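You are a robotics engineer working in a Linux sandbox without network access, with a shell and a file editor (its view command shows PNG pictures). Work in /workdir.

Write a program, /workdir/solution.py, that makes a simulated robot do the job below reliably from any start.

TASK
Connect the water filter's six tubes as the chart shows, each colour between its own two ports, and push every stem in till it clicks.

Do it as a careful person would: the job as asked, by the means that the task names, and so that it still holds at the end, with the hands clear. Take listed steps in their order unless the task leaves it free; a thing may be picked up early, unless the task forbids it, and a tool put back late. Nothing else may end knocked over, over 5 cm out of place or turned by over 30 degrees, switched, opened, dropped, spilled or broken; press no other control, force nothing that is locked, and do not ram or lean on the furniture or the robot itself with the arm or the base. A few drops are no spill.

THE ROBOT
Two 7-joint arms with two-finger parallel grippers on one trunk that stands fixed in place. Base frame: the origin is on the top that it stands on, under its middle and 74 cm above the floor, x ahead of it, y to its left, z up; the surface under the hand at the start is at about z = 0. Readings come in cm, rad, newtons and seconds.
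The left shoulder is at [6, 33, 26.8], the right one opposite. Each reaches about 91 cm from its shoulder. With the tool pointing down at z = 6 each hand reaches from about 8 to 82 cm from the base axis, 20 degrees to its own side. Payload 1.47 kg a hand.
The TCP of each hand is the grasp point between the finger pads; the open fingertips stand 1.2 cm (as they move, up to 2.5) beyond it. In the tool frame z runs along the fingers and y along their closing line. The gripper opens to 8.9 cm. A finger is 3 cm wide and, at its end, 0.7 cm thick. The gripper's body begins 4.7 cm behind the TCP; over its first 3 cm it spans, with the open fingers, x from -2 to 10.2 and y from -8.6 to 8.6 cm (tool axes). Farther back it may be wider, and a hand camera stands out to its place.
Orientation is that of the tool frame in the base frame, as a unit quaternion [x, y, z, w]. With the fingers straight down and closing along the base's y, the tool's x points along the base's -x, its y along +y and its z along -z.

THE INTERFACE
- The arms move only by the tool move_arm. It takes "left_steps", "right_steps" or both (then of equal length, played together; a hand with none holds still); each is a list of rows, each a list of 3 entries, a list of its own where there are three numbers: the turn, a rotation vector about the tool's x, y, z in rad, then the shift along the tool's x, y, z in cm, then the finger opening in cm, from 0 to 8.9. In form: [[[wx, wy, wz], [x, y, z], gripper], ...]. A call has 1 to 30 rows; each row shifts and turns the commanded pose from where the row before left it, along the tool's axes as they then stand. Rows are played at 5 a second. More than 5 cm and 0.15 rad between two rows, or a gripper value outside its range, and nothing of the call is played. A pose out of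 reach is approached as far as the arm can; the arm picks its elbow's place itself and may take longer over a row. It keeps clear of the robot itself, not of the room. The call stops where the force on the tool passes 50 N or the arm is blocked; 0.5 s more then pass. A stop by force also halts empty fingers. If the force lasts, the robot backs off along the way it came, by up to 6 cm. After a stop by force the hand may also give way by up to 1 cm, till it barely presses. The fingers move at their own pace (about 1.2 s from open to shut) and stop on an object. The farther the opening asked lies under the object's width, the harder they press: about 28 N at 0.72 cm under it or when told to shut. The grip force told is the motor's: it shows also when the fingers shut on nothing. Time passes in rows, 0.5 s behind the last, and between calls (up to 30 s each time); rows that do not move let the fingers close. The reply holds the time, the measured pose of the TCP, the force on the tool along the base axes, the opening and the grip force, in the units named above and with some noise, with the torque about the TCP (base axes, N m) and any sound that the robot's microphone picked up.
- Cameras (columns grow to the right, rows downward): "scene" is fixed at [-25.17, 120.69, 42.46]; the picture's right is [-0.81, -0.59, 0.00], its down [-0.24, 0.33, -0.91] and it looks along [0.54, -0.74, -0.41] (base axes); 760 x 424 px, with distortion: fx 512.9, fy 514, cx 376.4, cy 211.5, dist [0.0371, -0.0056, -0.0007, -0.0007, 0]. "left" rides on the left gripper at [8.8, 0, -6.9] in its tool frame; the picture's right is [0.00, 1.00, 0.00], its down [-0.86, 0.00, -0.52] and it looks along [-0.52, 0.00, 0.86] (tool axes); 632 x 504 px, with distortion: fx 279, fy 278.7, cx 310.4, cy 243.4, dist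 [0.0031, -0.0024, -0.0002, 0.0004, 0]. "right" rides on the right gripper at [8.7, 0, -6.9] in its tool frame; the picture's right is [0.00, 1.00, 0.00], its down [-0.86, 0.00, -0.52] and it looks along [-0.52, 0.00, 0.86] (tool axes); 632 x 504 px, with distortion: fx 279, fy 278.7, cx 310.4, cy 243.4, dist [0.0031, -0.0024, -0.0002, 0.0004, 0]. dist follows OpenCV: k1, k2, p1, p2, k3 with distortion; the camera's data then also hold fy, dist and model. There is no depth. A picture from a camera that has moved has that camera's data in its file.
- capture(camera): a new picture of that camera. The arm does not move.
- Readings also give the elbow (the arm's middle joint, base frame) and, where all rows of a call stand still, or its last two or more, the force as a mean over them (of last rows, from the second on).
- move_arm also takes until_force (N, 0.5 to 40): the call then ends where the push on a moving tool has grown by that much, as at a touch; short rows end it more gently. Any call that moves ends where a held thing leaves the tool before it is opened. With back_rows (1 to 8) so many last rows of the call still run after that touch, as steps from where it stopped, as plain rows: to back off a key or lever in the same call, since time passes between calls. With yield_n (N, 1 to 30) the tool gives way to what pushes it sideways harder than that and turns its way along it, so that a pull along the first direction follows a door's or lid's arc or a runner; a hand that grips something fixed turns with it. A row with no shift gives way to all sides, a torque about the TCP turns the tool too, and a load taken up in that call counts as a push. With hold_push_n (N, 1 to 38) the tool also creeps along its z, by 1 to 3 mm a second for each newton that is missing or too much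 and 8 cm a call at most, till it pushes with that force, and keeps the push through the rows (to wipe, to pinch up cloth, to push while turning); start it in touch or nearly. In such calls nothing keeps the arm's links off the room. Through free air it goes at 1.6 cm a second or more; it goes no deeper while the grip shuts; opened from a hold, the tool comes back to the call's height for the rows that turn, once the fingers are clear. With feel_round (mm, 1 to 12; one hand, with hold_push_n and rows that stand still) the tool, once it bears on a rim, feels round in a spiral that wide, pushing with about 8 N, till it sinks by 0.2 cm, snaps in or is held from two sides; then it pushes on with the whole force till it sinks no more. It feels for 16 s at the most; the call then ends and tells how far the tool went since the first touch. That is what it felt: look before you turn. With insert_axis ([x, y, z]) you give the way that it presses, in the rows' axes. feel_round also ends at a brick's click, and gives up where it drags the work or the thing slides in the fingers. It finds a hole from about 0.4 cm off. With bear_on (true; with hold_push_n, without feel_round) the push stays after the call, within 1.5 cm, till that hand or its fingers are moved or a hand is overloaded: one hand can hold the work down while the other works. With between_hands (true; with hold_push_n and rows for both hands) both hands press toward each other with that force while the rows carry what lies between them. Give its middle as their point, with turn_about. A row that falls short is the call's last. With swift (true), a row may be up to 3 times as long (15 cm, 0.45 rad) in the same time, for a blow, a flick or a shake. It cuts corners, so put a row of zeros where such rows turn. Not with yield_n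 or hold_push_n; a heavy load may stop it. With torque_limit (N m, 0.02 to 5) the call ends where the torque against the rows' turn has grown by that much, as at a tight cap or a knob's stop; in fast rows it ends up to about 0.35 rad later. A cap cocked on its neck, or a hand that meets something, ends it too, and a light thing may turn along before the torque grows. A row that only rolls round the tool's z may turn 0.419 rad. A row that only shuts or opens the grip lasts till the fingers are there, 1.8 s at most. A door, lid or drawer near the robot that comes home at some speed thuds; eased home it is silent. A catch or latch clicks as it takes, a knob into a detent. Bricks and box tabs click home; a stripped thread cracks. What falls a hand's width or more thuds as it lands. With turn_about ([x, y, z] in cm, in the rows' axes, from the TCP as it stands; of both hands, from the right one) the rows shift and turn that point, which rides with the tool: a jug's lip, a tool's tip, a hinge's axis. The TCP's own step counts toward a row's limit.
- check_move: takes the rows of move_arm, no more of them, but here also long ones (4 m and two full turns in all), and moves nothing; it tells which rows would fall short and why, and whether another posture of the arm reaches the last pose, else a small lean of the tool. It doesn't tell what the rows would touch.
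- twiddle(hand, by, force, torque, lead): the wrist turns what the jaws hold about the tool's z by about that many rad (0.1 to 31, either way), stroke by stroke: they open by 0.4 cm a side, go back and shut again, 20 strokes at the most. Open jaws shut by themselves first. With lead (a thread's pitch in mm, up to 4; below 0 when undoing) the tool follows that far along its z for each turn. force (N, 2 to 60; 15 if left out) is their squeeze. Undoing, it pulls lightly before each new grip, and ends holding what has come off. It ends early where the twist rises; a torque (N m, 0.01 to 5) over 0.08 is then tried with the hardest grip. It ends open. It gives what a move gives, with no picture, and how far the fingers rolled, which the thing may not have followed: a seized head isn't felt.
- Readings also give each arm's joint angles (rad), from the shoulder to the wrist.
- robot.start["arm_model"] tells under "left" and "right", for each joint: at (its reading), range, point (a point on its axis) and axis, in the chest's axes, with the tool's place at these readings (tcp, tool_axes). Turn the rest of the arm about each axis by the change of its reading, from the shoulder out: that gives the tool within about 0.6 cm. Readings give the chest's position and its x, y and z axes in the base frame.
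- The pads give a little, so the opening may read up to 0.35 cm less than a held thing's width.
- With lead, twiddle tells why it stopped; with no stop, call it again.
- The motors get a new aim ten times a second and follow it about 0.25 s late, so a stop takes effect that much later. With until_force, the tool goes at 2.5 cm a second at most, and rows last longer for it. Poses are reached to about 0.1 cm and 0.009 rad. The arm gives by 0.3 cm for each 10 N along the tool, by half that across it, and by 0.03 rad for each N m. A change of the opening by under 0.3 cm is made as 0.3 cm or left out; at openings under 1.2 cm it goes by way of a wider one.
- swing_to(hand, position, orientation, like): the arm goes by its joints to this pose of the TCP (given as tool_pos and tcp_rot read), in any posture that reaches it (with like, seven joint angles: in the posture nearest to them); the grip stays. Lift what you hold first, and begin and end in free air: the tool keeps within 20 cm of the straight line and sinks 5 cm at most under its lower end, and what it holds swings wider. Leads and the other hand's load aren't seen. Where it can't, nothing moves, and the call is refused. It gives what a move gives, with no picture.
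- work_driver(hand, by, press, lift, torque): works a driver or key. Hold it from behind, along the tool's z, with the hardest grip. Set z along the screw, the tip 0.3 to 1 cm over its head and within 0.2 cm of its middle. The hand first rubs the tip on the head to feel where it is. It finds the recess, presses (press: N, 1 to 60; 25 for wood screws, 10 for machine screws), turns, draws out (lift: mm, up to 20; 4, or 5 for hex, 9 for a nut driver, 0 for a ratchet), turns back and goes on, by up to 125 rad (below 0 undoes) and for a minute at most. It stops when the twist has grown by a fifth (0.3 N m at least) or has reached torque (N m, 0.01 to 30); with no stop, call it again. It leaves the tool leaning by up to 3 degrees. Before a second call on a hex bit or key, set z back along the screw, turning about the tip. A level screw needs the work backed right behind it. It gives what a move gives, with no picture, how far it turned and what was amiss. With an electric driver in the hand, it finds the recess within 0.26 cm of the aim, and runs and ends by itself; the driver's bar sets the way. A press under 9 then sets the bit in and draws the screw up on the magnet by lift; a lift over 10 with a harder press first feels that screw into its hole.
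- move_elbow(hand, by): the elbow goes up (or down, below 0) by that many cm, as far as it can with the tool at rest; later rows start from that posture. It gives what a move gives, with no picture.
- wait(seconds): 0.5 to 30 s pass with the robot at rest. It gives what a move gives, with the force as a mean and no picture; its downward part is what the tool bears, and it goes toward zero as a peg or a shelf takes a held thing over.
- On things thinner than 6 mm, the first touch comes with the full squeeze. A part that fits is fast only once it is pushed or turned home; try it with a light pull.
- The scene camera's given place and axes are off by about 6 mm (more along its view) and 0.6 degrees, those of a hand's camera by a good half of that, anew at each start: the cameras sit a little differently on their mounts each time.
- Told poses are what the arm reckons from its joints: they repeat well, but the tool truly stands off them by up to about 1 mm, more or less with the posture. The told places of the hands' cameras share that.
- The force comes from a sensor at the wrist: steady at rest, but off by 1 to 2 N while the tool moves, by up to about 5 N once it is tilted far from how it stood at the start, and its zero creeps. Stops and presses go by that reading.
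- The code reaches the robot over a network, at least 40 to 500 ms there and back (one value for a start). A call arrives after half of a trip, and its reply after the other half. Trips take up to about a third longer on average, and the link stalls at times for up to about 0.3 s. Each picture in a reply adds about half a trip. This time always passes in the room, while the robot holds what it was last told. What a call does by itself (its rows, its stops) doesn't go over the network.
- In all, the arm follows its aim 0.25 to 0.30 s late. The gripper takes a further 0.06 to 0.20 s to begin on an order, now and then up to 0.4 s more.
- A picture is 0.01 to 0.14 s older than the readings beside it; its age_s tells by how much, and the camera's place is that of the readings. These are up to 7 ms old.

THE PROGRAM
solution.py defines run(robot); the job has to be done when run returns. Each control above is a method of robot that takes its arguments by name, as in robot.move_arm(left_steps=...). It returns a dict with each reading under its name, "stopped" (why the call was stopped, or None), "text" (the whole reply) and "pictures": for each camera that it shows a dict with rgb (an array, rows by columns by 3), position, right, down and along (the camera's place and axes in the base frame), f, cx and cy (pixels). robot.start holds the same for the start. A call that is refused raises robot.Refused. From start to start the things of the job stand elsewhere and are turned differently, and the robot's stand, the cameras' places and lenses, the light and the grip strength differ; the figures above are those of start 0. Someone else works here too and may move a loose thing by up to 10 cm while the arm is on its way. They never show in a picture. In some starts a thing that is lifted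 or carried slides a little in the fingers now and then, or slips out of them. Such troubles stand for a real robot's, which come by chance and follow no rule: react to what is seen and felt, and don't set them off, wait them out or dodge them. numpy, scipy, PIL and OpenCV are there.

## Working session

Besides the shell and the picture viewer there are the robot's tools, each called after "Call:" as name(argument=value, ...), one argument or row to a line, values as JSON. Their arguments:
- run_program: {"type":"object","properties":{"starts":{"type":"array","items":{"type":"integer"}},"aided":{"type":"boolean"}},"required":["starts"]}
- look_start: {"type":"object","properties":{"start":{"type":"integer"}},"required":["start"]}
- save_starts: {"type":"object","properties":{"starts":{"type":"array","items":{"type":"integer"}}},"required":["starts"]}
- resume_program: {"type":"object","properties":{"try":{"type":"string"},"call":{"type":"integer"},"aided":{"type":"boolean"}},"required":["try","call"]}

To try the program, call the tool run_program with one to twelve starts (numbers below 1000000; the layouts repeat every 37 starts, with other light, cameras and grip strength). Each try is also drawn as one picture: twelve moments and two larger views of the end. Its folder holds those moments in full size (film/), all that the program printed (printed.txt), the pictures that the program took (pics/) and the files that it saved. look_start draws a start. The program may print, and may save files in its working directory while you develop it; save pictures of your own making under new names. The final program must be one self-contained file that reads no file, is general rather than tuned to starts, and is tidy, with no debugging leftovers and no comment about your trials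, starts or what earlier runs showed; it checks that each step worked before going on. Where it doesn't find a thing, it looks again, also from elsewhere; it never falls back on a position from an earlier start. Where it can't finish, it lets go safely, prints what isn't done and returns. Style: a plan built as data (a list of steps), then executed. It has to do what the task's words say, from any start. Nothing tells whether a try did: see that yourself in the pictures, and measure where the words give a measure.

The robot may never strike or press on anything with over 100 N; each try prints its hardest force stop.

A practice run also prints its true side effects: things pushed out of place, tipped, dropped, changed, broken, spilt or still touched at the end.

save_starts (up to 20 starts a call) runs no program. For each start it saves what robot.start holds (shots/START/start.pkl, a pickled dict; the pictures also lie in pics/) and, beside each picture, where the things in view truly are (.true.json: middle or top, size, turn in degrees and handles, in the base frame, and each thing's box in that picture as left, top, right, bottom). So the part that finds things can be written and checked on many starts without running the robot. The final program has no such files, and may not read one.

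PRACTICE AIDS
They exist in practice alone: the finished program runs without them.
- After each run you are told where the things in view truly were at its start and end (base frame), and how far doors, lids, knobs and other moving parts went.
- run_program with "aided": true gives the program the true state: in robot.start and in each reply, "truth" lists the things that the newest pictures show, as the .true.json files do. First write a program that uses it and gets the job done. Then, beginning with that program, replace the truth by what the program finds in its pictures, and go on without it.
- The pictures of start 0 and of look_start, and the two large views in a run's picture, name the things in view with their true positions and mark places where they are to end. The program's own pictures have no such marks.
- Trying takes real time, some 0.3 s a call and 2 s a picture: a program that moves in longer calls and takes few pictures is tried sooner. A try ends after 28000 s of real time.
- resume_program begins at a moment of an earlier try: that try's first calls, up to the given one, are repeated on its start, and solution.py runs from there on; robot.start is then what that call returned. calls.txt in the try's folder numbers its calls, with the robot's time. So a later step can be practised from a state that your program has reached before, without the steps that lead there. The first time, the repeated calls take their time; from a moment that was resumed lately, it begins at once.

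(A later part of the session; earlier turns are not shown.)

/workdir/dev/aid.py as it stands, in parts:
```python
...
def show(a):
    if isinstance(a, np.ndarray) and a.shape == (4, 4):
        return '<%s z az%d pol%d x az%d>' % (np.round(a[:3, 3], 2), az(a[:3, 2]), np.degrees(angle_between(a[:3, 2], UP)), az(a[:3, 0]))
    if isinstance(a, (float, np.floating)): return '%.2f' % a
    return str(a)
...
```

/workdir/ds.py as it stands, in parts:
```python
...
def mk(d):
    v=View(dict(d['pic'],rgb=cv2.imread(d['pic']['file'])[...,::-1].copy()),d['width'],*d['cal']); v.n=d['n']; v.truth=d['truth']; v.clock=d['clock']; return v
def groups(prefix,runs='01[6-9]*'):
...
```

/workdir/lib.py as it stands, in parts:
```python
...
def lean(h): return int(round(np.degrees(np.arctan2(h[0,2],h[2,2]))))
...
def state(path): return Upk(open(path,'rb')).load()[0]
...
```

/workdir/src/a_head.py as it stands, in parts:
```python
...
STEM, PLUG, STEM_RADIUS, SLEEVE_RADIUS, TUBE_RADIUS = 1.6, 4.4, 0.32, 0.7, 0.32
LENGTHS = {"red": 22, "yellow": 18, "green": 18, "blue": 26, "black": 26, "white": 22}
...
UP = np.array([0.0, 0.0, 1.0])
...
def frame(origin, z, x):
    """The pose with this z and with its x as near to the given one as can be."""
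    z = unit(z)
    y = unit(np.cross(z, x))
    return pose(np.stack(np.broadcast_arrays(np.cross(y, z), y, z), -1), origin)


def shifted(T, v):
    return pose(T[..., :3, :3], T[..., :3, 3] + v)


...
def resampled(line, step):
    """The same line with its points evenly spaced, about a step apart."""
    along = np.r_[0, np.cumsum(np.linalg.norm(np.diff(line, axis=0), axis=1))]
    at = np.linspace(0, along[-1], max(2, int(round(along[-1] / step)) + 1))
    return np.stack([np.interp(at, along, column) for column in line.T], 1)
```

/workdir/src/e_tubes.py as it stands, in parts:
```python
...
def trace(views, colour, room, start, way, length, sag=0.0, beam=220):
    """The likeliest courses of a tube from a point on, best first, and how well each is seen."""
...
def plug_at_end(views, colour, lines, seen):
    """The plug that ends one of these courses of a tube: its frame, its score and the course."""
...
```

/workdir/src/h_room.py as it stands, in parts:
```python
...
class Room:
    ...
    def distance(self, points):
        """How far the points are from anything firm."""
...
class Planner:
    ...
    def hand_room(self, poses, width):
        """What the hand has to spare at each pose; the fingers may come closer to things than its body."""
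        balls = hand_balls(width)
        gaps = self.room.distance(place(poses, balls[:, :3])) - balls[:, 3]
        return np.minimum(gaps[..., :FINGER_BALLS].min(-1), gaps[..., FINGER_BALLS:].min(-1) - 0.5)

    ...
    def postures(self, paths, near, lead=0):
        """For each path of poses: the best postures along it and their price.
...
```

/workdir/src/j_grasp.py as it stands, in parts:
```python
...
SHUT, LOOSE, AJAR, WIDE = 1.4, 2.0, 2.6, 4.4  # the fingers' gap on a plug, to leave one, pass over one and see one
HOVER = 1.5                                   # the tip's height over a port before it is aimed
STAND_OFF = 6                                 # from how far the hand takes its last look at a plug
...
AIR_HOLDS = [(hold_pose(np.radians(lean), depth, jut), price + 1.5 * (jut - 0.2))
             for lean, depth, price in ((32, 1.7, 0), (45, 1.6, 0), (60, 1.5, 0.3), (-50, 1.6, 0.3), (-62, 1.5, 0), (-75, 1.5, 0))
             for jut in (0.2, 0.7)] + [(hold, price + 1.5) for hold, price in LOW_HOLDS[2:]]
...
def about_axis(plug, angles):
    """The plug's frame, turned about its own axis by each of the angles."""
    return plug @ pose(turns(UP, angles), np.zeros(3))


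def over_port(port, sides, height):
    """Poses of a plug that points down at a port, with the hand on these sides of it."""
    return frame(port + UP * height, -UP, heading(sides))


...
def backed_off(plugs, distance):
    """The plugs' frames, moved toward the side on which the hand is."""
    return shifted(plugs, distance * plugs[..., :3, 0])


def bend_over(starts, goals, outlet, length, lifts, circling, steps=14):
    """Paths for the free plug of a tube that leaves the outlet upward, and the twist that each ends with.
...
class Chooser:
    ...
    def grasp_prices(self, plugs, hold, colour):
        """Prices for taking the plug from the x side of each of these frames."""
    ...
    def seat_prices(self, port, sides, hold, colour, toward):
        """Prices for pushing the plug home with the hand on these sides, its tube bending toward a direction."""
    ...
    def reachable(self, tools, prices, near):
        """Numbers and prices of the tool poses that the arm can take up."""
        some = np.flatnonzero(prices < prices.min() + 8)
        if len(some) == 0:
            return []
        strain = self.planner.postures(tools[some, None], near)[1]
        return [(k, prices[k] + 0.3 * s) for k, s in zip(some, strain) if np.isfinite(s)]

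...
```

```bash
cd /workdir && cat src/a_head.py src/b_kin.py src/h_room.py
```

```text
"""Connects the six tubes of the water filter with the left hand.

Lengths are in cm, angles in rad and forces in N. A pose is a 4 x 4 matrix in the base frame.
A plug's frame has its origin at the stem's tip and its z along the stem, outward.
"""
from collections import namedtuple
from contextlib import suppress
from itertools import islice

import cv2
import numpy as np
from scipy import ndimage
from scipy.optimize import least_squares
from scipy.spatial import cKDTree
from scipy.spatial.transform import Rotation as Rot

# The chart: each tube's colour and its two ports, in the order in which they are connected.
CHART = [
    ("green", "membrane in", "carbon out"),
    ("white", "polisher out", "faucet"),
    ("blue", "membrane pure", "polisher in"),
    ("yellow", "carbon in", "sediment out"),
    ("black", "membrane waste", "drain"),
    ("red", "sediment in", "supply"),
]

# The board's ports in its own frame: x toward the chart, y toward the supply.
PORTS = {
    "supply": (3.0, 20.5), "faucet": (-4.0, -20.5), "drain": (6.0, -20.5),
    "sediment in": (-8.6, 12.5), "sediment out": (8.6, 12.5),
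    "carbon out": (-8.6, 5.0), "carbon in": (8.6, 5.0),
    "membrane in": (-8.6, -3.8), "membrane waste": (8.6, -1.7), "membrane pure": (8.6, -5.9),
    "polisher in": (-8.6, -12.6), "polisher out": (8.6, -12.6),
}
CARTRIDGES = [(12.5, 2.65), (5.0, 2.65), (-3.8, 3.2), (-12.6, 2.65)]  # y and radius
CARTRIDGE_HALF = 6.85
BOARD_HALF, BOARD_TOP, PORT_TOP, POST_RADIUS, BORE_RADIUS = (12.5, 25.0), 1.1, 6.25, 0.9, 0.345
CHART_WIDTH, CHART_HEIGHT, CHART_LEAN = 42.0, 30.4, np.radians(29.6)
STEM, PLUG, STEM_RADIUS, SLEEVE_RADIUS, TUBE_RADIUS = 1.6, 4.4, 0.32, 0.7, 0.32
LENGTHS = {"red": 22, "yellow": 18, "green": 18, "blue": 26, "black": 26, "white": 22}
STANDS_UP = 20  # a shorter tube carries its own weight
UP = np.array([0.0, 0.0, 1.0])


class Trouble(Exception):
    """A step did not work."""


# ---------------------------------------------------------------- geometry

def unit(v):
    v = np.asarray(v, float)
    return v / np.maximum(np.linalg.norm(v, axis=-1, keepdims=True), 1e-9)


def heading(angle):
    """The level direction at this angle from the base's x."""
    return np.stack([np.cos(angle), np.sin(angle), np.zeros_like(angle)], -1)


def rotation(vectors):
    return Rot.from_rotvec(np.reshape(vectors, (-1, 3))).as_matrix().reshape(np.shape(vectors) + (3,))


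def spin_between(a, b):
    """The rotation vectors, in the base frame, that turn the frames a to the frames b."""
    R = b[..., :3, :3] @ np.swapaxes(a[..., :3, :3], -1, -2)
    return Rot.from_matrix(R.reshape(-1, 3, 3)).as_rotvec().reshape(R.shape[:-1])


def norm(v):
    return np.linalg.norm(v, axis=-1)


def pose(R, p):
    R, p = np.asarray(R, float), np.asarray(p, float)
    T = np.zeros(np.broadcast_shapes(R.shape[:-2], p.shape[:-1]) + (4, 4))
    T[..., :3, :3], T[..., :3, 3], T[..., 3, 3] = R, p, 1
    return T


def frame(origin, z, x):
    """The pose with this z and with its x as near to the given one as can be."""
    z = unit(z)
    y = unit(np.cross(z, x))
    return pose(np.stack(np.broadcast_arrays(np.cross(y, z), y, z), -1), origin)


def shifted(T, v):
    return pose(T[..., :3, :3], T[..., :3, 3] + v)


def place(T, points):
    """Points given in the frames T, in the base frame."""
    return points @ np.swapaxes(T[..., :3, :3], -1, -2) + T[..., None, :3, 3]


def angle_between(a, b):
    return np.arccos(np.clip((unit(a) * unit(b)).sum(-1), -1, 1))


def across(direction):
    """Two directions square to the given one and to each other."""
    direction = np.asarray(direction, float)
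    other = np.where(np.abs(direction[..., 2:]) < 0.9, UP, [1.0, 0.0, 0.0])
    first = unit(np.cross(direction, other))
    return first, np.cross(direction, first)


def to_segment(p, a, b):
    """Distance of the points p from the line piece a-b."""
    ab = b - a
    t = np.clip(((p - a) * ab).sum(-1) / (ab * ab).sum(-1), 0, 1)
    return np.linalg.norm(p - a - t[..., None] * ab, axis=-1)


def to_box(p, low, high):
    """Distance of the points p from a box, below zero inside it."""
    out = np.maximum(np.asarray(low) - p, p - np.asarray(high))
    return np.linalg.norm(np.maximum(out, 0), axis=-1) + np.minimum(out.max(-1), 0)


def rear(plugs):
    return plugs[..., :3, 3] - PLUG * plugs[..., :3, 2]


def resampled(line, step):
    """The same line with its points evenly spaced, about a step apart."""
    along = np.r_[0, np.cumsum(np.linalg.norm(np.diff(line, axis=0), axis=1))]
    at = np.linspace(0, along[-1], max(2, int(round(along[-1] / step)) + 1))
    return np.stack([np.interp(at, along, column) for column in line.T], 1)


# ---------------------------------------------------------------- the arm's build

def turns(axis, angles):
    """Rotation matrices about one axis by many angles."""
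    k = np.array([[0, -axis[2], axis[1]], [axis[2], 0, -axis[0]], [-axis[1], axis[0], 0]])
    a = np.asarray(angles)[..., None, None]
    return np.eye(3) + np.sin(a) * k + (1 - np.cos(a)) * (k @ k)


class Kinematics:
    """The left arm's joints and links, for many postures at once."""

    def __init__(self, start):
        model = start["arm_model"]["left"]
        axes, origin = np.array(start["chest axes"]).T, np.array(start["chest position"])
        self.at = np.array(model["at"])
        self.low, self.high = np.array(model["range"]).T
        self.points = np.array(model["point"]) @ axes.T + origin
        self.axes = np.array([unit(a) for a in model["axis"]]) @ axes.T
        self.tool = pose(Rot.from_matrix(axes @ np.array(model["tool_axes"]).T).as_matrix(),
                         axes @ np.array(model["tcp"]) + origin)

    def forward(self, q):
        """Tool poses, joint points and joint axes of the postures q."""
        n = len(q)
        R, t = np.tile(np.eye(3), (n, 1, 1)), np.zeros((n, 3))
        points, axes = np.empty((n, 7, 3)), np.empty((n, 7, 3))
        for i in range(7):
            points[:, i], axes[:, i] = R @ self.points[i] + t, R @ self.axes[i]
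            R = R @ turns(self.axes[i], q[:, i] - self.at[i])
            t = points[:, i] - R @ self.points[i]
        T = np.tile(np.eye(4), (n, 1, 1))
        T[:, :3, :3], T[:, :3, 3] = R, t
        return T @ self.tool, points, axes

    def solve(self, goals, q, rounds=40, ease=0.3):
        """Postures for the goal poses, starting from q, and which of them reach."""
        q = np.array(q, float)
        for k in range(rounds + 1):
            T, points, axes = self.forward(q)
            miss = np.c_[(goals[:, :3, 3] - T[:, :3, 3]) / 30, spin_between(T, goals)]
            if k == rounds:
                return q, np.linalg.norm(miss, axis=1) < 0.006
            J = np.concatenate([np.cross(axes, T[:, None, :3, 3] - points) / 30, axes], 2)
            push = np.maximum(self.low + 0.6 - q, 0) - np.maximum(q - self.high + 0.6, 0)
            push[:, [1, 2]] -= 0.15 * q[:, [1, 2]]
            push *= ease * (k < rounds - 2)
            rest = miss - np.einsum("nij,ni->nj", J, push)
            gram = J.transpose(0, 2, 1) @ J + 0.001 * np.eye(6)
            step = push + (J @ np.linalg.solve(gram, rest[..., None]))[..., 0]
            step /= np.maximum(1, np.abs(step).max(1, keepdims=True) / 0.5)
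            q = np.clip(q + step, self.low + 0.08, self.high - 0.08)

    def seeds(self, goals):
        """Elbow-up first guesses for each goal, one for each way to hold the wrist."""
        wrist = goals[:, :3, 3] - 25 * goals[:, :3, 2] - self.points[0]
        heading = -np.arctan2(wrist[:, 1], wrist[:, 0])
        ways = [(j5, j6, j7) for j5, j6 in ((0, 1.4), (1.6, 1.2), (-1.6, 1.2), (0, -0.6)) for j7 in (-2, 0, 2)]
        q = np.tile([[0, -0.2, 0, 2.1, *w] for w in ways], (len(goals), 1, 1))
        q[:, :, 0] = np.clip(heading, -2.6, 2.6)[:, None]
        return q

    def slack(self, q):
        """How far the nearest joint is from its stop."""
        return np.minimum(q - self.low, self.high - q).min(-1)


FINGERTIP, FINGER_HALF, FINGER_BALLS = 2.5, 1.5, 28


def hand_balls(width):
    """Balls (x, y, z, radius) that fill the hand, in the tool frame, those of the fingers first."""
    w = width / 2
    tip = FINGERTIP - 1.3 * (width / 8.9) ** 3
    balls = []
    for side in (-1, 1):
        balls += [(x, side * (w + 0.35), tip - 0.3, 0.36) for x in (-1.2, -0.4, 0.4, 1.2)]
        balls += [(x, side * (w + 0.35), tip - 0.85, 0.36) for x in (-1.15, 1.15)]
        balls += [(x, side * (w + 0.65), tip - z, 0.68) for x in (-0.85, 0.85) for z in (1.6, 2.6, 3.8, 5.2)]
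    for side in (-1, 1):
        balls += [(0, side * (w + 2.4), tip - 5.9, 1.0), (0, side * (0.75 * w + 4.7), tip - 7.4, 1.1)]
        balls += [(x, side * y, -5.8, 1.2) for x in (-1.5, 1.5) for y in (1.4, 4.1)]
        balls += [(0, side * 2.6, -7.8, 3.0), (0, side * 1.9, -10.5, 3.5), (0, side * 1.2, -13.2, 4.0)]
        balls += [(-4.7, side * 0.8, z, 1.4) for z in (-9.4, -11.3)]
    balls += [(9.4, 0, -8.5, 2.2), (7, 0, -10.4, 0.9), (5, 0, -11.8, 0.9)]
    balls += [(0, 0, -17.3, 4.4), (0, 0, -21, 4.7), (0, 0, -25, 5.2), (0, 0, -29.5, 5.6)]
    return np.array(balls)


def arm_balls(points, axes):
    """Middles and radii of balls along the wrist and the forearm of each posture."""
    elbow, wrist, pivot = points[:, 3], points[:, 5], axes[:, 5]
    middles = [wrist - 4 * pivot, wrist + 4 * pivot] + [wrist + t * (elbow - wrist) for t in (0.25, 0.5, 0.75, 1)]
    return np.stack(middles, 1), np.array([6, 6, 8, 7.5, 7.5, 8])


# ---------------------------------------------------------------- what stands in the arm's way

# Boxes in the board's frame to keep out of: the parts and the chart of the work place next to this one.
WALL = 36
NEXT_BENCH = [((-13.5, -110, 0), (0, -45.8, 4.8)), ((-6, -110, 0), (12, -46.1, 9)), ((15, -110, 0), (45, -50.5, 29))]


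def to_cylinder(radial, axial):
    return np.hypot(np.maximum(radial, 0), np.maximum(axial, 0)) + np.minimum(np.maximum(radial, axial), 0)


def arch(outlet, ends, ways, length, shares):
    """Points of tubes of this length that leave the outlet upward and come to these ends along these directions."""
    t, ends, ways = shares[:, None], ends[..., None, :], ways[..., None, :]
    pull = 0.686 * (length - 0.6 * norm(ends - outlet))[..., None]
    return ((1 - t) ** 3 * outlet + 3 * (1 - t) ** 2 * t * (outlet + pull * UP)
            + 3 * (1 - t) * t ** 2 * (ends - pull * ways) + t ** 3 * ends)


def reach_of(outlet, length, bend):
    """Points all over the room in which a tube may be that leaves the outlet upward and bends by up to this angle."""
    bends = np.linspace(0.05, bend, 7)[:, None, None, None]
    along = np.linspace(0.1, 1, 10)[:, None, None] * bends
    ways = heading(np.radians(np.arange(0, 360, 20)))
    return outlet + (length + PLUG) / bends * (np.sin(along) * UP + (1 - np.cos(along)) * ways)


class Room:
    """The firm things round the board, and the tubes, which give way."""

    def __init__(self, board, chart):
        self.board, self.chart = board, chart
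        self.ports = dict(zip(PORTS, port_points(board)))
        self.filled = set()
        self.tubes = {}

    def outlet(self, port):
        """Where the tube leaves a plug that sits in this port."""
        return self.ports[port] + UP * (PLUG - STEM)

    def distance(self, points):
        """How far the points are from anything firm."""
        local = place(np.linalg.inv(self.board), points)
        x, y, z = np.moveaxis(local, -1, 0)
        found = [z, WALL - x, to_box(local, (-BOARD_HALF[0], -BOARD_HALF[1], -1), (*BOARD_HALF, BOARD_TOP))]
        for middle, radius in CARTRIDGES:
            found.append(to_cylinder(np.hypot(y - middle, z - BOARD_TOP - 0.1 - radius) - radius, np.abs(x) - CARTRIDGE_HALF))
        for name, (px, py) in PORTS.items():
            top = PORT_TOP + (PLUG - STEM) * (name in self.filled)
            found.append(to_cylinder(np.hypot(x - px, y - py) - POST_RADIUS, z - top))
        half = CHART_WIDTH / 2 + 0.5
        found.append(to_box(place(np.linalg.inv(self.chart), points), (-20, -half, -25), (CHART_HEIGHT + 0.5, half, 0.5)))
        found += [to_box(local, low, high) for low, high in NEXT_BENCH]
        found += [to_segment(points, 0 * UP, 70 * UP) - 3, to_box(points, (-12, -5, 0), (6, 5, 14))]  # the robot's trunk
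        return np.min(found, 0)

    def settled(self, plug):
        """The plug's frame, level and lying on the table or the board where it is seen to be nearly so."""
        middle, way = plug[:3, 3] - 3 * plug[:3, 2], plug[:3, 2]
        for floor in (0, BOARD_TOP):
            lying = middle * [1, 1, 0] + UP * (floor + SLEEVE_RADIUS)
            if abs(way[2]) < 0.12 and middle[2] < lying[2] + 0.3 and 0.6 < self.distance(lying[None])[0] < 0.75:
                way = unit(way * [1, 1, 0])
                return frame(lying + 3 * way, way, plug[:3, 0])
        return shifted(plug, UP * max(0, SLEEVE_RADIUS + 1.3 * abs(way[2]) - middle[2]))

    def brushing(self, middles, radii, tubes):
        """How deep balls reach into the given tubes, summed over the tubes."""
        total = np.zeros(middles.shape[:-2])
        for line in tubes:
            gap = cKDTree(line).query(middles, distance_upper_bound=10)[0] - radii - TUBE_RADIUS
            total += np.clip(0.8 - gap.min(-1), 0, None)
        return total

    def others(self, colour):
        return [line for name, line in self.tubes.items() if name != colour]


class Planner:
    """Judges poses and paths of the hand, and finds postures for them."""

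    def __init__(self, kinematics, room):
        self.kinematics, self.room = kinematics, room

    def hand_room(self, poses, width):
        """What the hand has to spare at each pose; the fingers may come closer to things than its body."""
        balls = hand_balls(width)
        gaps = self.room.distance(place(poses, balls[:, :3])) - balls[:, 3]
        return np.minimum(gaps[..., :FINGER_BALLS].min(-1), gaps[..., FINGER_BALLS:].min(-1) - 0.5)

    def hand_brushing(self, poses, width, tubes):
        balls = hand_balls(width)
        return self.room.brushing(place(poses, balls[:, :3]), balls[:, 3], tubes)

    def arm_room(self, q):
        """What the arm has to spare in each posture, from the room and from itself."""
        T, points, axes = self.kinematics.forward(q)
        middles, radii = arm_balls(points, axes)
        spare = (self.room.distance(middles) - radii).min(-1)
        hand = hand_balls(3.0)[FINGER_BALLS - 2:]
        middles = np.concatenate([place(T, hand[:, :3]), middles[:, :2]], 1)
        radii = np.r_[hand[:, 3], radii[:2]]
        shoulder, pivot, elbow = points[:, None, 0], axes[:, None, 1], points[:, None, 2]
        for a, b, radius in ((shoulder * [1, 1, 0], shoulder, 7.5), (shoulder - 7 * pivot, shoulder + 7 * pivot, 7),
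                             (shoulder, elbow, 7)):
            spare = np.minimum(spare, (to_segment(middles, a, b) - radius - radii).min(-1))
        return spare

    def arm_hides(self, q, sights):
        """The share of the lines of sight, each given as points along it, that pass through the arm."""
        shoulder, _, elbow, _, wrist = self.kinematics.forward(q[None])[1][0, :5]
        links = ((shoulder * [1, 1, 0], shoulder), (shoulder, elbow), (elbow, wrist))
        return np.mean(np.min([to_segment(sights, a, b).min(-1) for a, b in links], 0) < 7)

    def strain(self, q):
        """A price for postures near the joints' stops, near things or with a straight wrist or elbow."""
        slack, spare = self.kinematics.slack(q), self.arm_room(q)
        price = (6 * np.maximum(0.6 - slack, 0) ** 2 + 0.05 * np.maximum(4 - spare, 0) ** 2
                 + 6 * np.maximum(0.4 - np.abs(q[:, 5]), 0) + 3 * np.maximum(0.8 - q[:, 3], 0) + (q[:, 5] < 0))
        return np.where((slack < 0.2) | (spare < 0.5), np.inf, price)

    def postures(self, paths, near, lead=0):
        """For each path of poses: the best postures along it and their price.

        They are sought at the pose numbered lead, and followed from there to both ends.
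        """
        seeds = self.kinematics.seeds(paths[:, lead])
        seeds = np.concatenate([seeds, np.tile(near, (len(paths), 1, 1))], 1)
        owner = np.repeat(np.arange(len(paths)), seeds.shape[1])
        q, reached = self.kinematics.solve(paths[owner, lead], seeds.reshape(-1, 7))
        price = np.where(reached, self.strain(q), np.inf)
        track = np.repeat(q[:, None], paths.shape[1], 1)
        steps = [(k, k - 1) for k in range(lead + 1, paths.shape[1])] + [(k, k + 1) for k in range(lead - 1, -1, -1)]
        for k, before in steps:
            live = np.flatnonzero(np.isfinite(price))
            if len(live) == 0:
                break
            q, reached = self.kinematics.solve(paths[owner[live], k], track[live, before], rounds=8, ease=0.15)
            smooth = np.abs(q - track[live, before]).max(1) < 0.9
            price[live] = np.where(reached & smooth, np.maximum(price[live], self.strain(q)), np.inf)
            track[live, k] = q
        price = (price + 0.06 * np.abs(track[:, 0] - near).sum(1)).reshape(len(paths), -1)
        best = price.argmin(1) + np.arange(len(paths)) * seeds.shape[1]
        return track[best], price.min(1)

    def ranked(self, paths, prices, near, lead=0, batch=40):
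        """Yields (price, number, postures) of the paths that the arm can follow, roughly cheapest first."""
        order = [k for k in np.argsort(prices) if np.isfinite(prices[k])]
        found = []
        while order or found:
            if order and (not found or prices[order[0]] < found[0][0] - 0.5):
                some, order = order[:batch], order[batch:]
                tracks, strains = self.postures(paths[some], near, lead)
                found += [(prices[k] + s, k, t) for k, s, t in zip(some, strains, tracks) if np.isfinite(s)]
                found.sort(key=lambda entry: entry[:2])
            else:
                yield found.pop(0)

    def swing_price(self, a, b, width, tubes, lowest):
        """A price for going straight from posture a to b by the joints."""
        q = np.linspace(a, b, int(np.abs(b - a).max() / 0.07) + 2)
        poses = self.kinematics.forward(q)[0]
        for spare, wanted in ((self.hand_room(poses, width), 3), (self.arm_room(q), 2), (poses[:, 2, 3] - lowest, 0)):
            if spare.min() < min(wanted, *(end - 0.2 * abs(end) - 0.1 for end in spare[[0, -1]])):
                return np.inf
        brushing = self.hand_brushing(poses, width + 2, tubes)
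        return np.abs(b - a).max() + 10 * max(0, brushing.max() - max(brushing[0], brushing[-1]))

    def route(self, a, b, width, tubes, lowest=0.0):
        """Postures to pass through from a to b, b last, or None."""
        direct = self.swing_price(a, b, width, tubes, lowest)
        if direct < np.abs(b - a).max() + 0.5:
            return [b]
        ends = []
        for q in (a, b):
            here = self.kinematics.forward(q[None])[0][0]
            moves = [UP * 8, UP * 16, UP * 26, UP * 8 - 8 * here[:3, 2], UP * 20 - 5 * here[:3, 2],
                     UP * 15 + [8, 8, 0]]
            lifted, reached = self.kinematics.solve(shifted(here, np.array(moves)), np.tile(q, (len(moves), 1)), 20)
            ends.append([q] + list(lifted[reached]))
        away = [self.swing_price(a, q, width, tubes, lowest) for q in ends[0]]
        back = [self.swing_price(q, b, width, tubes, lowest) for q in ends[1]]
        best = (direct, [b])
        for p, first in zip(ends[0], away):
            for q, last in zip(ends[1], back):
                high = (p + q) / 2
                high[1:4] = -0.5, 0, 1.6
                for middle in ([], [high]):
                    stops = [p, *middle, q]
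                    if first + last + np.abs(np.diff(stops, axis=0)).max(1).sum() < best[0]:
                        price = first + last + sum(self.swing_price(u, v, width, tubes, lowest)
                                                   for u, v in zip(stops, stops[1:]))
                        if price < best[0]:
                            best = (price, [s for s in stops if s is not a and s is not b] + [b])
        return best[1] if np.isfinite(best[0]) else None
```

```bash
cd /workdir && cat src/i_arm.py src/k_push.py dev/aid.py; cat ds.py
```

```text
# ---------------------------------------------------------------- moving the arm

def tool_pose(reply, hand="left"):
    return pose(Rot.from_quat(reply[hand + "_tcp_rot"]).as_matrix(), reply[hand + "_tool_pos"])


def rows_through(start, poses, width, stride, turn=0.12):
    """Rows for move_arm that go straight from pose to pose, stride cm at most each."""
    rows = []
    for goal in poses:
        spin = Rot.from_matrix(start[:3, :3].T @ goal[:3, :3]).as_rotvec()
        way = goal[:3, 3] - start[:3, 3]
        n = max(1, int(np.ceil(max(np.linalg.norm(way) / stride, np.linalg.norm(spin) / turn))))
        rows += [[(spin / n).tolist(), (way @ start[:3, :3] @ rotation(spin * k / n) / n).tolist(), width]
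                 for k in range(n)]
        start = goal
    return rows


class Arm:
    """The left arm, its gripper and its camera."""

    def __init__(self, robot):
        self.robot, self.reply = robot, robot.start
        self.kinematics = Kinematics(robot.start)
        self.aim = self.pose
        self.opening = float(np.clip(self.reply["left_width"], 0, 8.9))
        self.mount = np.linalg.inv(self.pose) @ camera_pose(robot.start["pictures"]["left"])
        self.correction, self.white, self.view = np.eye(4), 1, None
        self.sounds = ""

    pose = property(lambda self: tool_pose(self.reply))
    joints = property(lambda self: np.array(self.reply["left_joint angles"]))
    width = property(lambda self: self.reply["left_width"])
    force = property(lambda self: np.array(self.reply.get("left_mean force", self.reply["left_wrist_force"])))

    def call(self, name, **arguments):
        self.reply = getattr(self.robot, name)(**arguments)
        self.sounds += " " + str(self.reply.get("heard", ""))
        return self.reply["stopped"]

    def still(self, n):
        return [[[0, 0, 0], [0, 0, 0], self.opening]] * n

    def glide(self, poses, stride=3.0, turn=0.12, rest=0, **options):
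        """Moves straight through the poses. Tells whether it came to the last without a stop."""
        rows = rows_through(self.aim, poses, self.opening, stride, turn) + self.still(rest)
        for first in range(0, len(rows), 30):
            if self.call("move_arm", left_steps=rows[first:first + 30], **options):
                self.aim = self.pose
                return False
        self.aim = poses[-1]
        if "out of reach" in self.reply["text"]:
            self.aim = self.pose
            return np.linalg.norm(self.pose[:3, 3] - poses[-1][:3, 3]) < 0.3
        return True

    def nudge(self, way, stride=3.0, **options):
        return self.glide([shifted(self.aim, way)], stride, **options)

    def swing(self, q, goal=None, halvings=2):
        """Goes by the joints to a posture, or to the goal pose in a posture like it. Tells whether it got there."""
        way = self.kinematics.forward(np.linspace(self.joints, q, 13))[0]
        goal, line = way[-1] if goal is None else goal, way[:, :3, 3]
        if to_segment(line, line[0], line[-1] + 1e-6).max() < 16 and line[:, 2].min() > line[[0, -1], 2].min() - 4:
            with suppress(self.robot.Refused):
                stopped = self.call("swing_to", hand="left", position=goal[:3, 3].tolist(),
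                                    orientation=Rot.from_matrix(goal[:3, :3]).as_quat().tolist(), like=q.tolist())
                self.aim = self.pose if stopped else goal
                return not stopped
        if halvings:
            return self.swing((self.joints + q) / 2, None, halvings - 1) and self.swing(q, goal, halvings - 1)
        return self.glide([*way[3:-1:3], goal], 4.0, 0.14)

    def grip(self, opening):
        if opening != self.opening or abs(self.width - opening) > 0.3:
            self.opening = opening
            self.call("move_arm", left_steps=self.still(1))

    def rest(self, seconds=0.5):
        self.call("wait", seconds=seconds)

    def look(self, after=0.5):
        self.rest(after)
        picture = self.robot.capture(camera="left")["pictures"]["left"]
        self.view = View(picture, self.width, self.mount, self.correction, self.white)
        return self.view

    def viewpoint(self, eye, target, foot):
        """Tool poses that put the camera at eye and show the target above the fingers, the picture's foot as given."""
        along = unit(np.subtract(target, eye))
        camera = frame(eye, along, np.cross(foot, along)) @ pose(rotation([-0.28, 0, 0]), np.zeros(3))
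        return camera @ np.linalg.inv(self.mount @ self.correction)

    def park_other_hand(self):
        here = tool_pose(self.reply, "right")
        high = pose(here[:3, :3], [here[0, 3] - 4, here[1, 3], 45])
        rows = rows_through(here, [high, pose(here[:3, :3], [30, -32, 45])], 8.9, 4.5)
        self.call("move_arm", right_steps=rows)


# ---------------------------------------------------------------- putting a held plug into its port

CAUGHT, ENTERED = 0.42, 0.65  # how deep a stem is that sticks in the bore's mouth, and one that is surely in it


class Search:
    """Where the bore may be, as reckoned for the tip, from how deep the stem got at each touch."""

    def __init__(self, middle, spread):
        xy, z = np.arange(-1.0, 1.01, 0.04), np.arange(-0.6, 0.61, 0.05)
        self.cells = np.stack(np.meshgrid(xy, xy, z, indexing="ij"), -1)
        distance = np.einsum("...i,ij,...j", self.cells - middle, np.linalg.inv(spread), self.cells - middle)
        self.odds = (1 + distance / 5) ** -4

    def best(self):
        chance = ndimage.gaussian_filter(self.odds.sum(2), 1.5)
        i, j = np.unravel_index(chance.argmax(), chance.shape)
        near = self.odds[max(i - 2, 0):i + 3, max(j - 2, 0):j + 3].sum((0, 1))
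        return np.r_[self.cells[i, j, 0, :2], near @ self.cells[0, 0, :, 2] / near.sum()]

    def touched(self, tip):
        """Takes in a touch that ended with the tip here, outside the bore."""
        miss = norm(self.cells[..., :2] - tip[:2])
        sunk = np.interp(miss, [0.06, 0.2], [0.15, 0.0])
        fits = np.exp(-0.5 * ((self.cells[..., 2] - sunk - tip[2]) / (0.035 + 0.3 * sunk)) ** 2) + 0.01
        self.odds *= fits * np.interp(miss, [0.05, 0.13, 0.95, 1.2], [0.05, 1, 1, 0.05])
        self.odds = ndimage.gaussian_filter(self.odds / self.odds.sum(), (0.4, 0.4, 0.3))


def give(tool, force):
    """How far the arm gives under a force."""
    return 0.015 * (force + tool[:3, 2] * (tool[:3, 2] @ force))


def push_on(arm, unloaded, more, farther):
    """One step down, by so much more force and so much farther, that also eases the force from the side."""
    aside = (arm.force - unloaded) * [1, 1, 0]
    aside *= 1.2 * min(1, 6 / max(norm(aside), 1))
    arm.nudge(give(arm.aim, aside - more * UP) - farther * UP, 0.16, rest=2)
    return arm.force - unloaded


def push_in(arm, rim, hold, unloaded):
    """Pushes the stem on till it clicks and is home, or goes no farther. Tells whether it clicked, and its depth."""
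    arm.sounds, force, depth = "", np.zeros(3), 0
    for _ in range(24):
        if force[2] < 4:
            force = push_on(arm, unloaded, 0, 0.26 if depth > 0.6 else 0.18)
        else:
            force = push_on(arm, unloaded, 6 if norm(force[:2]) < 2.5 else 1.5, 0.04)
        depth = rim - (arm.pose @ hold)[2, 3]
        note("  push %.2f" % depth, force, arm.sounds.strip(), arm.width)
        clicked = "snap" in arm.sounds or "click" in arm.sounds
        if clicked or force[2] > (8.5 if depth < ENTERED else 36) or depth > STEM + 0.9 or arm.width < SHUT - 0.3:
            break
    firm = np.clip(force[2] + 6, 16, 34)
    for _ in range(3):
        if clicked and force[2] < firm:
            force = push_on(arm, unloaded, 5, 0.04)
            note("  more %.2f" % (rim - (arm.pose @ hold)[2, 3]), force)
    arm.nudge(give(arm.aim, UP * max(0, force[2] - 2)), 0.3, rest=2)
    return clicked, depth


def straighten(arm, mouth, rim, hold, unloaded):
    """Tilts a plug that sticks askew one way and the other, and pushes again. Tells what push_in tells."""
    plug = arm.pose @ hold
    askew = np.sign((mouth - plug[:3, 3]) @ plug[:3, 0])
    for tilt in (-0.11 * askew, 0.22 * askew):
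        arm.nudge(UP * max(0, rim - 0.7 - (arm.pose @ hold)[2, 3]), 0.3)
        R = rotation(tilt * plug[:3, 1])
        arm.glide([pose(R, mouth - R @ mouth) @ arm.aim], 0.3, 0.04, rest=2)
        note("  tilt", tilt, arm.force - unloaded)
        clicked, depth = push_in(arm, rim, hold, unloaded)
        if clicked or depth > STEM + 0.9:
            break
    return clicked, depth


def seat(arm, port, hold, offset):
    """Touches the port lightly, here and there, till the stem sinks in, and pushes it home.

    The search begins at the offset from where the port should be. Tells the offset at which the stem went in.
    """
    level, unloaded, side = arm.aim, arm.force, (arm.aim @ hold)[:3, 0]
    search = Search(offset, 0.08 ** 2 * np.eye(3) + 0.12 ** 2 * np.outer(side, side))
    for _ in range(24):
        guess = search.best()
        above = shifted(level, port + guess + 0.35 * UP - (level @ hold)[:3, 3])
        arm.glide([shifted(arm.aim, UP * max(0, above[2, 3] - arm.aim[2, 3])), above], 0.5, rest=1)
        miss = (above - arm.pose)[:3, 3] * [1, 1, 0]
        arm.nudge(0.6 * miss - 1.3 * UP, 0.05, until_force=4.5)
        tip = (arm.pose @ hold)[:3, 3] - port
        note("  probe", guess, "->", tip, arm.force)
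        if arm.width < SHUT - 0.3:
            raise Trouble("the plug left the fingers")
        if tip[2] < guess[2] - 0.18:
            arm.rest()
            rim = port[2] + guess[2]
            clicked, depth = push_in(arm, rim, hold, unloaded)
            if not clicked and CAUGHT < depth < STEM + 0.9:
                clicked, depth = straighten(arm, port, rim, hold, unloaded)
            if clicked:
                return tip * [1, 1, 0]
            if depth > ENTERED:
                raise Trouble("the stem did not click")
        search.touched(tip)
    raise Trouble("the bore was not found")



import pickle, time, traceback, os, copy
np.set_printoptions(precision=2, suppress=True, linewidth=220)
def az(v): return int(round(np.degrees(np.arctan2(v[1], v[0]))))
def show(a):
    if isinstance(a, np.ndarray) and a.shape == (4, 4):
        return '<%s z az%d pol%d x az%d>' % (np.round(a[:3, 3], 2), az(a[:3, 2]), np.degrees(angle_between(a[:3, 2], UP)), az(a[:3, 0]))
    if isinstance(a, (float, np.floating)): return '%.2f' % a
    return str(a)
NOTES = []
def note(*a):
    NOTES.append(' '.join(show(x) for x in a))
    if __name__ in ('__main__', 'lib'): print(NOTES[-1])
class Spy:
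    def __init__(s, robot, first=0):
        s.robot, s.start, s.Refused, s.n, s.log, s.truth = robot, robot.start, robot.Refused, first, [], {}
        s.known = {}; s.tag = ''; s.take(robot.start)
    def take(s, r):
        new = {}
        for t in r.get('truth') or []: new.setdefault(t['name'], []).append(t)
        s.truth = new
        for k, v in new.items():
            if len(v) == 2: s.known[k] = v; s.known[k.replace('stem plug', 'tube')] = new.get(k.replace('stem plug', 'tube'))
    def __getattr__(s, name):
        def call(**k):
            s.n += 1
            try: r = getattr(s.robot, name)(**k)
            except s.Refused as e:
                note('REFUSED', s.n, name, e); raise
            s.take(r); s.log.append((s.n, name, dict(k, tag=s.tag), {a: b for a, b in r.items() if a != 'pictures'}, {c: {a: b for a, b in p.items() if a != 'rgb'} for c, p in (r.get('pictures') or {}).items()}))
            if r.get('stopped') and 'until_force' not in k: note('STOPPED', s.n, name, r['stopped'])
            if r.get('heard'): note('HEARD', s.n, r['heard'])
            return r
        return call
def true_plugs(truth, colour):
    out = []
    if colour + ' tube' not in truth: return out
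    ends = np.array(truth[colour + ' tube'][0]['corners'])
    for p in truth.get(colour + ' stem plug', []):
        c = np.array(p['centre']); e = ends[np.argmin(np.abs(np.linalg.norm(ends - c, axis=1) - 2))]; d = unit(c - e)
        t, y = np.radians(p['tilt']), np.radians(p['yaw'] - 90)
        cands = [np.sin(t) * heading(np.array(y)) * a + np.cos(t) * UP * b for a in (1, -1) for b in (1, -1)]
        best = min(cands, key=lambda v: angle_between(v, d))
        if angle_between(best, d) < np.radians(5): d = best
        out.append(frame(c + 2.2 * d, d, across(d)[0]))
    return out
class Aided(Job):
    def tagged(name):
        def f(s, *a, **k):
            old = s.arm.robot.tag; s.arm.robot.tag = name + ' ' + ' '.join(x for x in a if isinstance(x, str)); c0 = s.arm.reply['clock']
            try: return getattr(Job, name)(s, *a, **k)
            finally: s.arm.robot.tag = old; note('    [%s %.0f-%.0f]' % (name, c0, s.arm.reply['clock']))
        return f
    find_loose, find_free, look_across, take, insert, inspect = map(tagged, ('find_loose', 'find_free', 'look_across', 'take', 'insert', 'inspect'))
    def watch(s, picture=True):
        if picture: s.arm.robot.capture(camera='left')
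        P = true_plugs(s.arm.robot.truth, s.held); t = 'w %.2f' % s.arm.width
        if not P: return t
        want = s.arm.pose @ s.hold; p = min(P, key=lambda p: np.linalg.norm(p[:3, 3] - want[:3, 3]))
        return '  TRUE in hand tip %s ang %s %s' % ((p[:3, 3] - want[:3, 3]) @ want[:3, :3], np.degrees(p[:3, 2] @ want[:3, :2]), t)
class Pk(pickle.Pickler):
    def persistent_id(s, o): return o.__name__ if isinstance(o, type) and globals().get(o.__name__) is o and o.__module__ == Job.__module__ else None
class Upk(pickle.Unpickler):
    def persistent_load(s, n): return globals().get(n, Aided)
def start_number(robot):
    return next((n for n, f in pickle.load(open('/workdir/dev/fs.pkl', 'rb')).items() if f == list(robot.start['right_tool_pos']) + list(robot.start['left_tool_pos'])), -1)
def execute(robot, plan, cls, state=None, tries=3, rounds=1):
    spy = Spy(robot); t0 = time.time(); troubles = []
    if state:
        job, spy.n, spy.known = Upk(open(state, 'rb')).load(); job.arm.robot = spy; job.__class__ = cls
    else: job = cls(spy)
    def save():
        job.arm.robot = None; reply = job.arm.reply; job.arm.reply = {a: b for a, b in reply.items() if a != 'pictures'}
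        v = job.arm.view
        if v is not None: job.arm.view = w = copy.copy(v); w.rgb = w.tone = None; w.maps = {}
        Pk(open('state%d.pkl' % spy.n, 'wb')).dump((job, spy.n, spy.known)); job.arm.robot = spy; job.arm.view = v
        pickle.dump(spy.log, open('log.pkl', 'wb')); open('notes.txt', 'w').write('\n'.join(NOTES) + '\n')
    try:
        for i, (step, *args) in enumerate(plan + WORK * (rounds - 1)):
            if i >= len(plan) and (i - len(plan)) % len(WORK) == 0 and not job.undone(): break
            if step == 'plug_in' and args[1] in job.room.filled: continue
            for k in range(tries):
                note('==', step, *args, 'at call', spy.n, 'clock', job.arm.reply['clock'], 'real', time.time() - t0)
                try: getattr(job, step)(*args); save(); break
                except Trouble as e:
                    note('TROUBLE', spy.n, e); troubles.append('%s: %s' % ('/'.join(map(str, args[:2])), e)); job.recover(); save()
        print('filled', len(job.room.filled), 'clock', job.arm.reply['clock'], troubles)
    except Exception:
        note(traceback.format_exc()); print(step, args, traceback.format_exc().strip().split('\n')[-1], troubles)
    finally:
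        pickle.dump(spy.log, open('log.pkl', 'wb')); open('notes.txt', 'w').write('\n'.join(NOTES) + '\n')
# data sets of logged pictures, kept small (raw pictures; Views are built on demand)
from vis import *
import re
def build(run):
    L,P=pictures_of(run); S=sorted(glob.glob(f'/workdir/runs/{run}/state*.pkl'),key=lambda f:int(f.split('state')[-1][:-4])); J=[(int(f.split('state')[-1][:-4]),f) for f in S]
    job=state(S[-1]); groups=[]; prev=None
    for n,name,k,rep,_ in L:
        if k['tag']!=prev: groups.append(dict(run=run,tag=k['tag'],views=[],state=[f for m,f in J if m<n][-1:] )); prev=k['tag']
        if name!='capture': last=rep; continue
        t={}
        for x in rep.get('truth') or []: t.setdefault(x['name'],[]).append(x)
        pic=dict(P[n]); pic.pop('rgb')
        groups[-1]['views'].append(dict(n=n,pic=pic,width=last['left_width'],truth=t,clock=last['clock'],cal=(job.arm.mount,job.arm.correction,job.arm.white)))
    return [g for g in groups if g['views'] and g['tag']]
def mk(d):
    v=View(dict(d['pic'],rgb=cv2.imread(d['pic']['file'])[...,::-1].copy()),d['width'],*d['cal']); v.n=d['n']; v.truth=d['truth']; v.clock=d['clock']; return v
def groups(prefix,runs='01[6-9]*'):
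    G=[]
    for r in sorted(glob.glob('/workdir/runs/'+runs)):
        f=r+'/groups.pkl'
        if not os.path.exists(f): pickle.dump(build(os.path.basename(r)),open(f,'wb'))
        gs=pickle.load(open(f,'rb'))
        for i,g in enumerate(gs): g['before']=gs[max(0,i-2):i]; g['after']=gs[i+1:i+4]
        G+=[g for g in gs if g['tag'].startswith(prefix)]
    return G
def ends(views,c):
    for v in views[::-1]:
        if c+' tube' in v.truth:
            k=np.array(v.truth[c+' tube'][0]['corners']); return np.array([k[0],k[np.argmax(np.linalg.norm(k-k[0],axis=1))]])
def pmap(f,xs):
    import multiprocessing as mp; cv2.setNumThreads(1)
    with mp.Pool(2) as p: return p.map(f,xs,chunksize=1)
if __name__=='__main__':
    import collections; print(collections.Counter(' '.join(g['tag'].split()[:2]) for g in groups('')))
```

```bash
cd /workdir && export OMP_NUM_THREADS=1 OPENBLAS_NUM_THREADS=1 && cat > t44.py <<'EOF'
from ds import *
job=state('runs/018_start14/state268.pkl'); C=job.chooser; room=job.room; self=C
g=[g for g in groups('find_free blue','018_start14')][0]; V=[mk(d) for d in g['views'][:3]]; c=colour='blue'; first_port='membrane pure'; port='polisher in'
lines,seen=trace(V,c,room,room.outlet(first_port),UP,LENGTHS[c]+1.6); plug,score,line,sn=plug_at_end(V,c,lines,seen); room.tubes[c]=resampled(line,.5)
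print(show(plug)); print({k:np.round(v,1) for k,v in room.ports.items()}, room.filled)
near=job.arm.joints
angles = np.radians(np.arange(0, 360, 15))
frames = about_axis(frame(plug[:3, 3], plug[:3, 2], UP + 1e-3), angles)
outlet, goals = self.room.outlet(first_port), over_port(self.room.ports[port], angles, HOVER)
toward = self.room.ports[first_port] - self.room.ports[port]
options = []
for number, (hold, price) in enumerate(AIR_HOLDS):
    taking = self.reachable(frames @ np.linalg.inv(hold), self.grasp_prices(frames, hold, colour), near)
    seating = taking and self.reachable(goals @ np.linalg.inv(hold), self.seat_prices(port, angles, hold, colour, toward), near)
    print(lean(hold), [(int(k*15),round(float(x),1)) for k,x in taking], len(seating))
    options += [(price + a + b + 0.04 * lift, number, i, j, lift, circling) for i, a in taking for j, b in seating for lift in (2, 7, 14) for circling in (0, 1)]
print(len(options))
options = np.array(sorted(options)[:6000])
prices, (numbers, i, j) = options[:, 0], options[:, 1:4].T.astype(int)
paths, twist = bend_over(frames[i], goals[j], outlet, LENGTHS[colour], options[:, 4], options[:, 5] > 0)
holds = np.array([hold for hold, _ in AIR_HOLDS])[numbers, None]
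paths = np.concatenate([backed_off(paths[:, :1], STAND_OFF), paths, shifted(paths[:, -1:], -UP * (HOVER + STEM))], 1)
tools = paths @ np.linalg.inv(holds)
between, others = tools[:, 2:-2], self.room.others(colour)
body = paths[:, 2:-2, None, :3, 3] - paths[:, 2:-2, None, :3, 2] * np.array([0.3, 2.3, 4])[:, None]
a=np.concatenate([self.planner.hand_room(between[k:k+300], SHUT) for k in range(0,len(between),300)]); b=self.room.distance(body).min(2)-.4
print('hand ok',(a.min(1)>.03).sum(),'body ok',(b.min(1)>.03).sum(),'both',((a.min(1)>.03)&(b.min(1)>.03)).sum())
print((a>.03).mean(0)); print((b>.03).mean(0))
ok=np.flatnonzero((a.min(1)>.03)&(b.min(1)>.03))
if len(ok):
    t,p=self.planner.postures(tools[ok[:300]],near,lead=len(tools[0])-1); print(np.isfinite(p).sum())
for k in (0,2,4):
    print(options[k]); print(np.round(paths[k,:,:3,3],1).tolist())
EOF
python3 t44.py
```

```text
<[22.99 25.6   6.76] z az-137 pol129 x az133>
{'supply': array([34.3, 68.6,  6.3]), 'faucet': array([27.3, 27.6,  6.3]), 'drain': array([37.3, 27.6,  6.3]), 'sediment in': array([22.7, 60.6,  6.3]), 'sediment out': array([39.9, 60.6,  6.3]), 'carbon out': array([22.7, 53.1,  6.3]), 'carbon in': array([39.9, 53.1,  6.3]), 'membrane in': array([22.7, 44.3,  6.3]), 'membrane waste': array([39.9, 46.4,  6.3]), 'membrane pure': array([39.9, 42.2,  6.3]), 'polisher in': array([22.7, 35.5,  6.3]), 'polisher out': array([39.9, 35.5,  6.3])} {'faucet', 'membrane in', 'carbon out', 'polisher out', 'membrane pure'}
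32 [(30, 2.0)] 16
32 [(30, 4.3), (45, 1.5)] 16
45 [(30, 0.9)] 9
45 [(30, 2.5)] 10
60 [] 0
60 [] 0
-50 [(30, 1.0), (60, 0.9)] 15
-50 [(30, 2.8), (45, 1.2), (60, 0.7)] 15
-62 [] 0
-62 [] 0
-75 [] 0
-75 [] 0
34 [(15, 0.6), (30, 0.6), (345, 0.7)] 6
34 [(15, 0.6), (30, 0.6), (75, 0.6)] 11
1158
hand ok 1119 body ok 1158 both 1119
[0.98 1.   1.   1.   0.99 0.99 0.99 0.99 0.99 0.99 1.   1.   1.  ]
[1. 1. 1. 1. 1. 1. 1. 1. 1. 1. 1. 1. 1.]
0
[ 3.02  0.    2.   17.    2.    0.  ]
[[18.5, 25.5, 10.7], [23.0, 25.6, 6.8], [22.9, 26.3, 7.7], [22.9, 26.9, 8.2], [22.8, 27.6, 8.6], [22.8, 28.4, 8.9], [22.8, 29.1, 9.1], [22.8, 29.8, 9.3], [22.8, 30.5, 9.4], [22.8, 31.2, 9.4], [22.8, 32.0, 9.3], [22.8, 32.7, 9.2], [22.8, 33.4, 9.1], [22.8, 34.1, 8.8], [22.8, 34.8, 8.5], [22.7, 35.5, 7.8], [22.7, 35.5, 4.7]]
[ 3.11  1.    3.   19.    2.    0.  ]
[[18.1, 26.8, 10.0], [23.0, 25.6, 6.8], [22.9, 26.3, 7.7], [22.9, 26.9, 8.2], [22.8, 27.6, 8.6], [22.8, 28.4, 8.9], [22.8, 29.1, 9.2], [22.8, 29.8, 9.3], [22.8, 30.5, 9.4], [22.8, 31.2, 9.4], [22.8, 32.0, 9.3], [22.8, 32.7, 9.2], [22.8, 33.4, 9.1], [22.8, 34.1, 8.8], [22.8, 34.8, 8.5], [22.7, 35.5, 7.8], [22.7, 35.5, 4.7]]
[ 3.12  6.    4.   17.    2.    0.  ]
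[[18.0, 28.1, 9.1], [23.0, 25.6, 6.8], [22.9, 26.3, 7.7], [22.9, 26.9, 8.2], [22.8, 27.6, 8.6], [22.8, 28.4, 8.9], [22.8, 29.1, 9.2], [22.8, 29.8, 9.3], [22.8, 30.5, 9.4], [22.8, 31.2, 9.4], [22.8, 32.0, 9.3], [22.8, 32.7, 9.2], [22.8, 33.4, 9.1], [22.8, 34.1, 8.8], [22.8, 34.8, 8.5], [22.7, 35.5, 7.8], [22.7, 35.5, 4.7]]
```

```bash
cd /workdir && export OMP_NUM_THREADS=1 OPENBLAS_NUM_THREADS=1 && cat >> t44.py <<'EOF'
print('-----')
P=self.planner; K=P.kinematics
for name,idx in (('standoff',0),('grasp',1),('mid',8),('hover',15),('seat',16)):
    t,p=P.postures(tools[ok[:1119:4],idx:idx+1],near); print(name,np.isfinite(p).mean())
for k in ok[:40:4]:
    out=[]
    for idx in (0,1,4,8,12,15,16):
        t,p=P.postures(tools[k:k+1,idx:idx+1],near); out.append(np.round(p[0],1))
    print(options[k],out)
t,p=P.postures(tools[ok,1:],near,lead=15); print('without standoff',np.isfinite(p).sum())
t,p=P.postures(tools[ok,1:],near,lead=0); print('lead 0 without standoff',np.isfinite(p).sum())
t,p=P.postures(tools[ok],near,lead=1); print('lead 1',np.isfinite(p).sum())
EOF
python3 t44.py | sed -n '/-----/,$p'
```

```text
-----
standoff 0.03214285714285714
grasp 1.0
mid 0.9071428571428571
hover 1.0
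seat 0.975
[ 3.02  0.    2.   17.    2.    0.  ] [np.float64(inf), np.float64(1.8), np.float64(2.9), np.float64(2.5), np.float64(1.9), np.float64(2.3), np.float64(2.4)]
[ 3.12  6.    4.   17.    2.    1.  ] [np.float64(inf), np.float64(2.5), np.float64(inf), np.float64(inf), np.float64(2.1), np.float64(2.1), np.float64(2.1)]
[ 3.21  1.    3.   18.    2.    1.  ] [np.float64(inf), np.float64(2.1), np.float64(2.7), np.float64(2.3), np.float64(1.9), np.float64(1.9), np.float64(2.3)]
[3.23 0.   2.   8.   2.   1.  ] [np.float64(inf), np.float64(1.8), np.float64(inf), np.float64(inf), np.float64(2.0), np.float64(2.2), np.float64(2.4)]
[ 3.27  2.    2.   18.    2.    0.  ] [np.float64(inf), np.float64(2.5), np.float64(2.4), np.float64(1.9), np.float64(1.7), np.float64(1.4), np.float64(inf)]
[ 3.31  1.    3.   19.    7.    0.  ] [np.float64(inf), np.float64(2.1), np.float64(1.5), np.float64(0.9), np.float64(0.9), np.float64(1.2), np.float64(2.3)]
[ 3.35  7.    4.   17.    2.    0.  ] [np.float64(inf), np.float64(2.3), np.float64(2.8), np.float64(inf), np.float64(2.2), np.float64(2.1), np.float64(2.1)]
[3.39 7.   4.   9.   2.   0.  ] [np.float64(inf), np.float64(2.3), np.float64(2.2), np.float64(2.1), np.float64(2.4), np.float64(2.7), np.float64(2.7)]
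[3.39 6.   2.   9.   2.   0.  ] [np.float64(inf), np.float64(2.6), np.float64(2.9), np.float64(inf), np.float64(inf), np.float64(2.7), np.float64(2.7)]
[3.4 1.  3.  8.  2.  0. ] [np.float64(inf), np.float64(2.1), np.float64(inf), np.float64(1.9), np.float64(1.8), np.float64(2.2), np.float64(2.3)]
without standoff 112
lead 0 without standoff 206
lead 1 0
```

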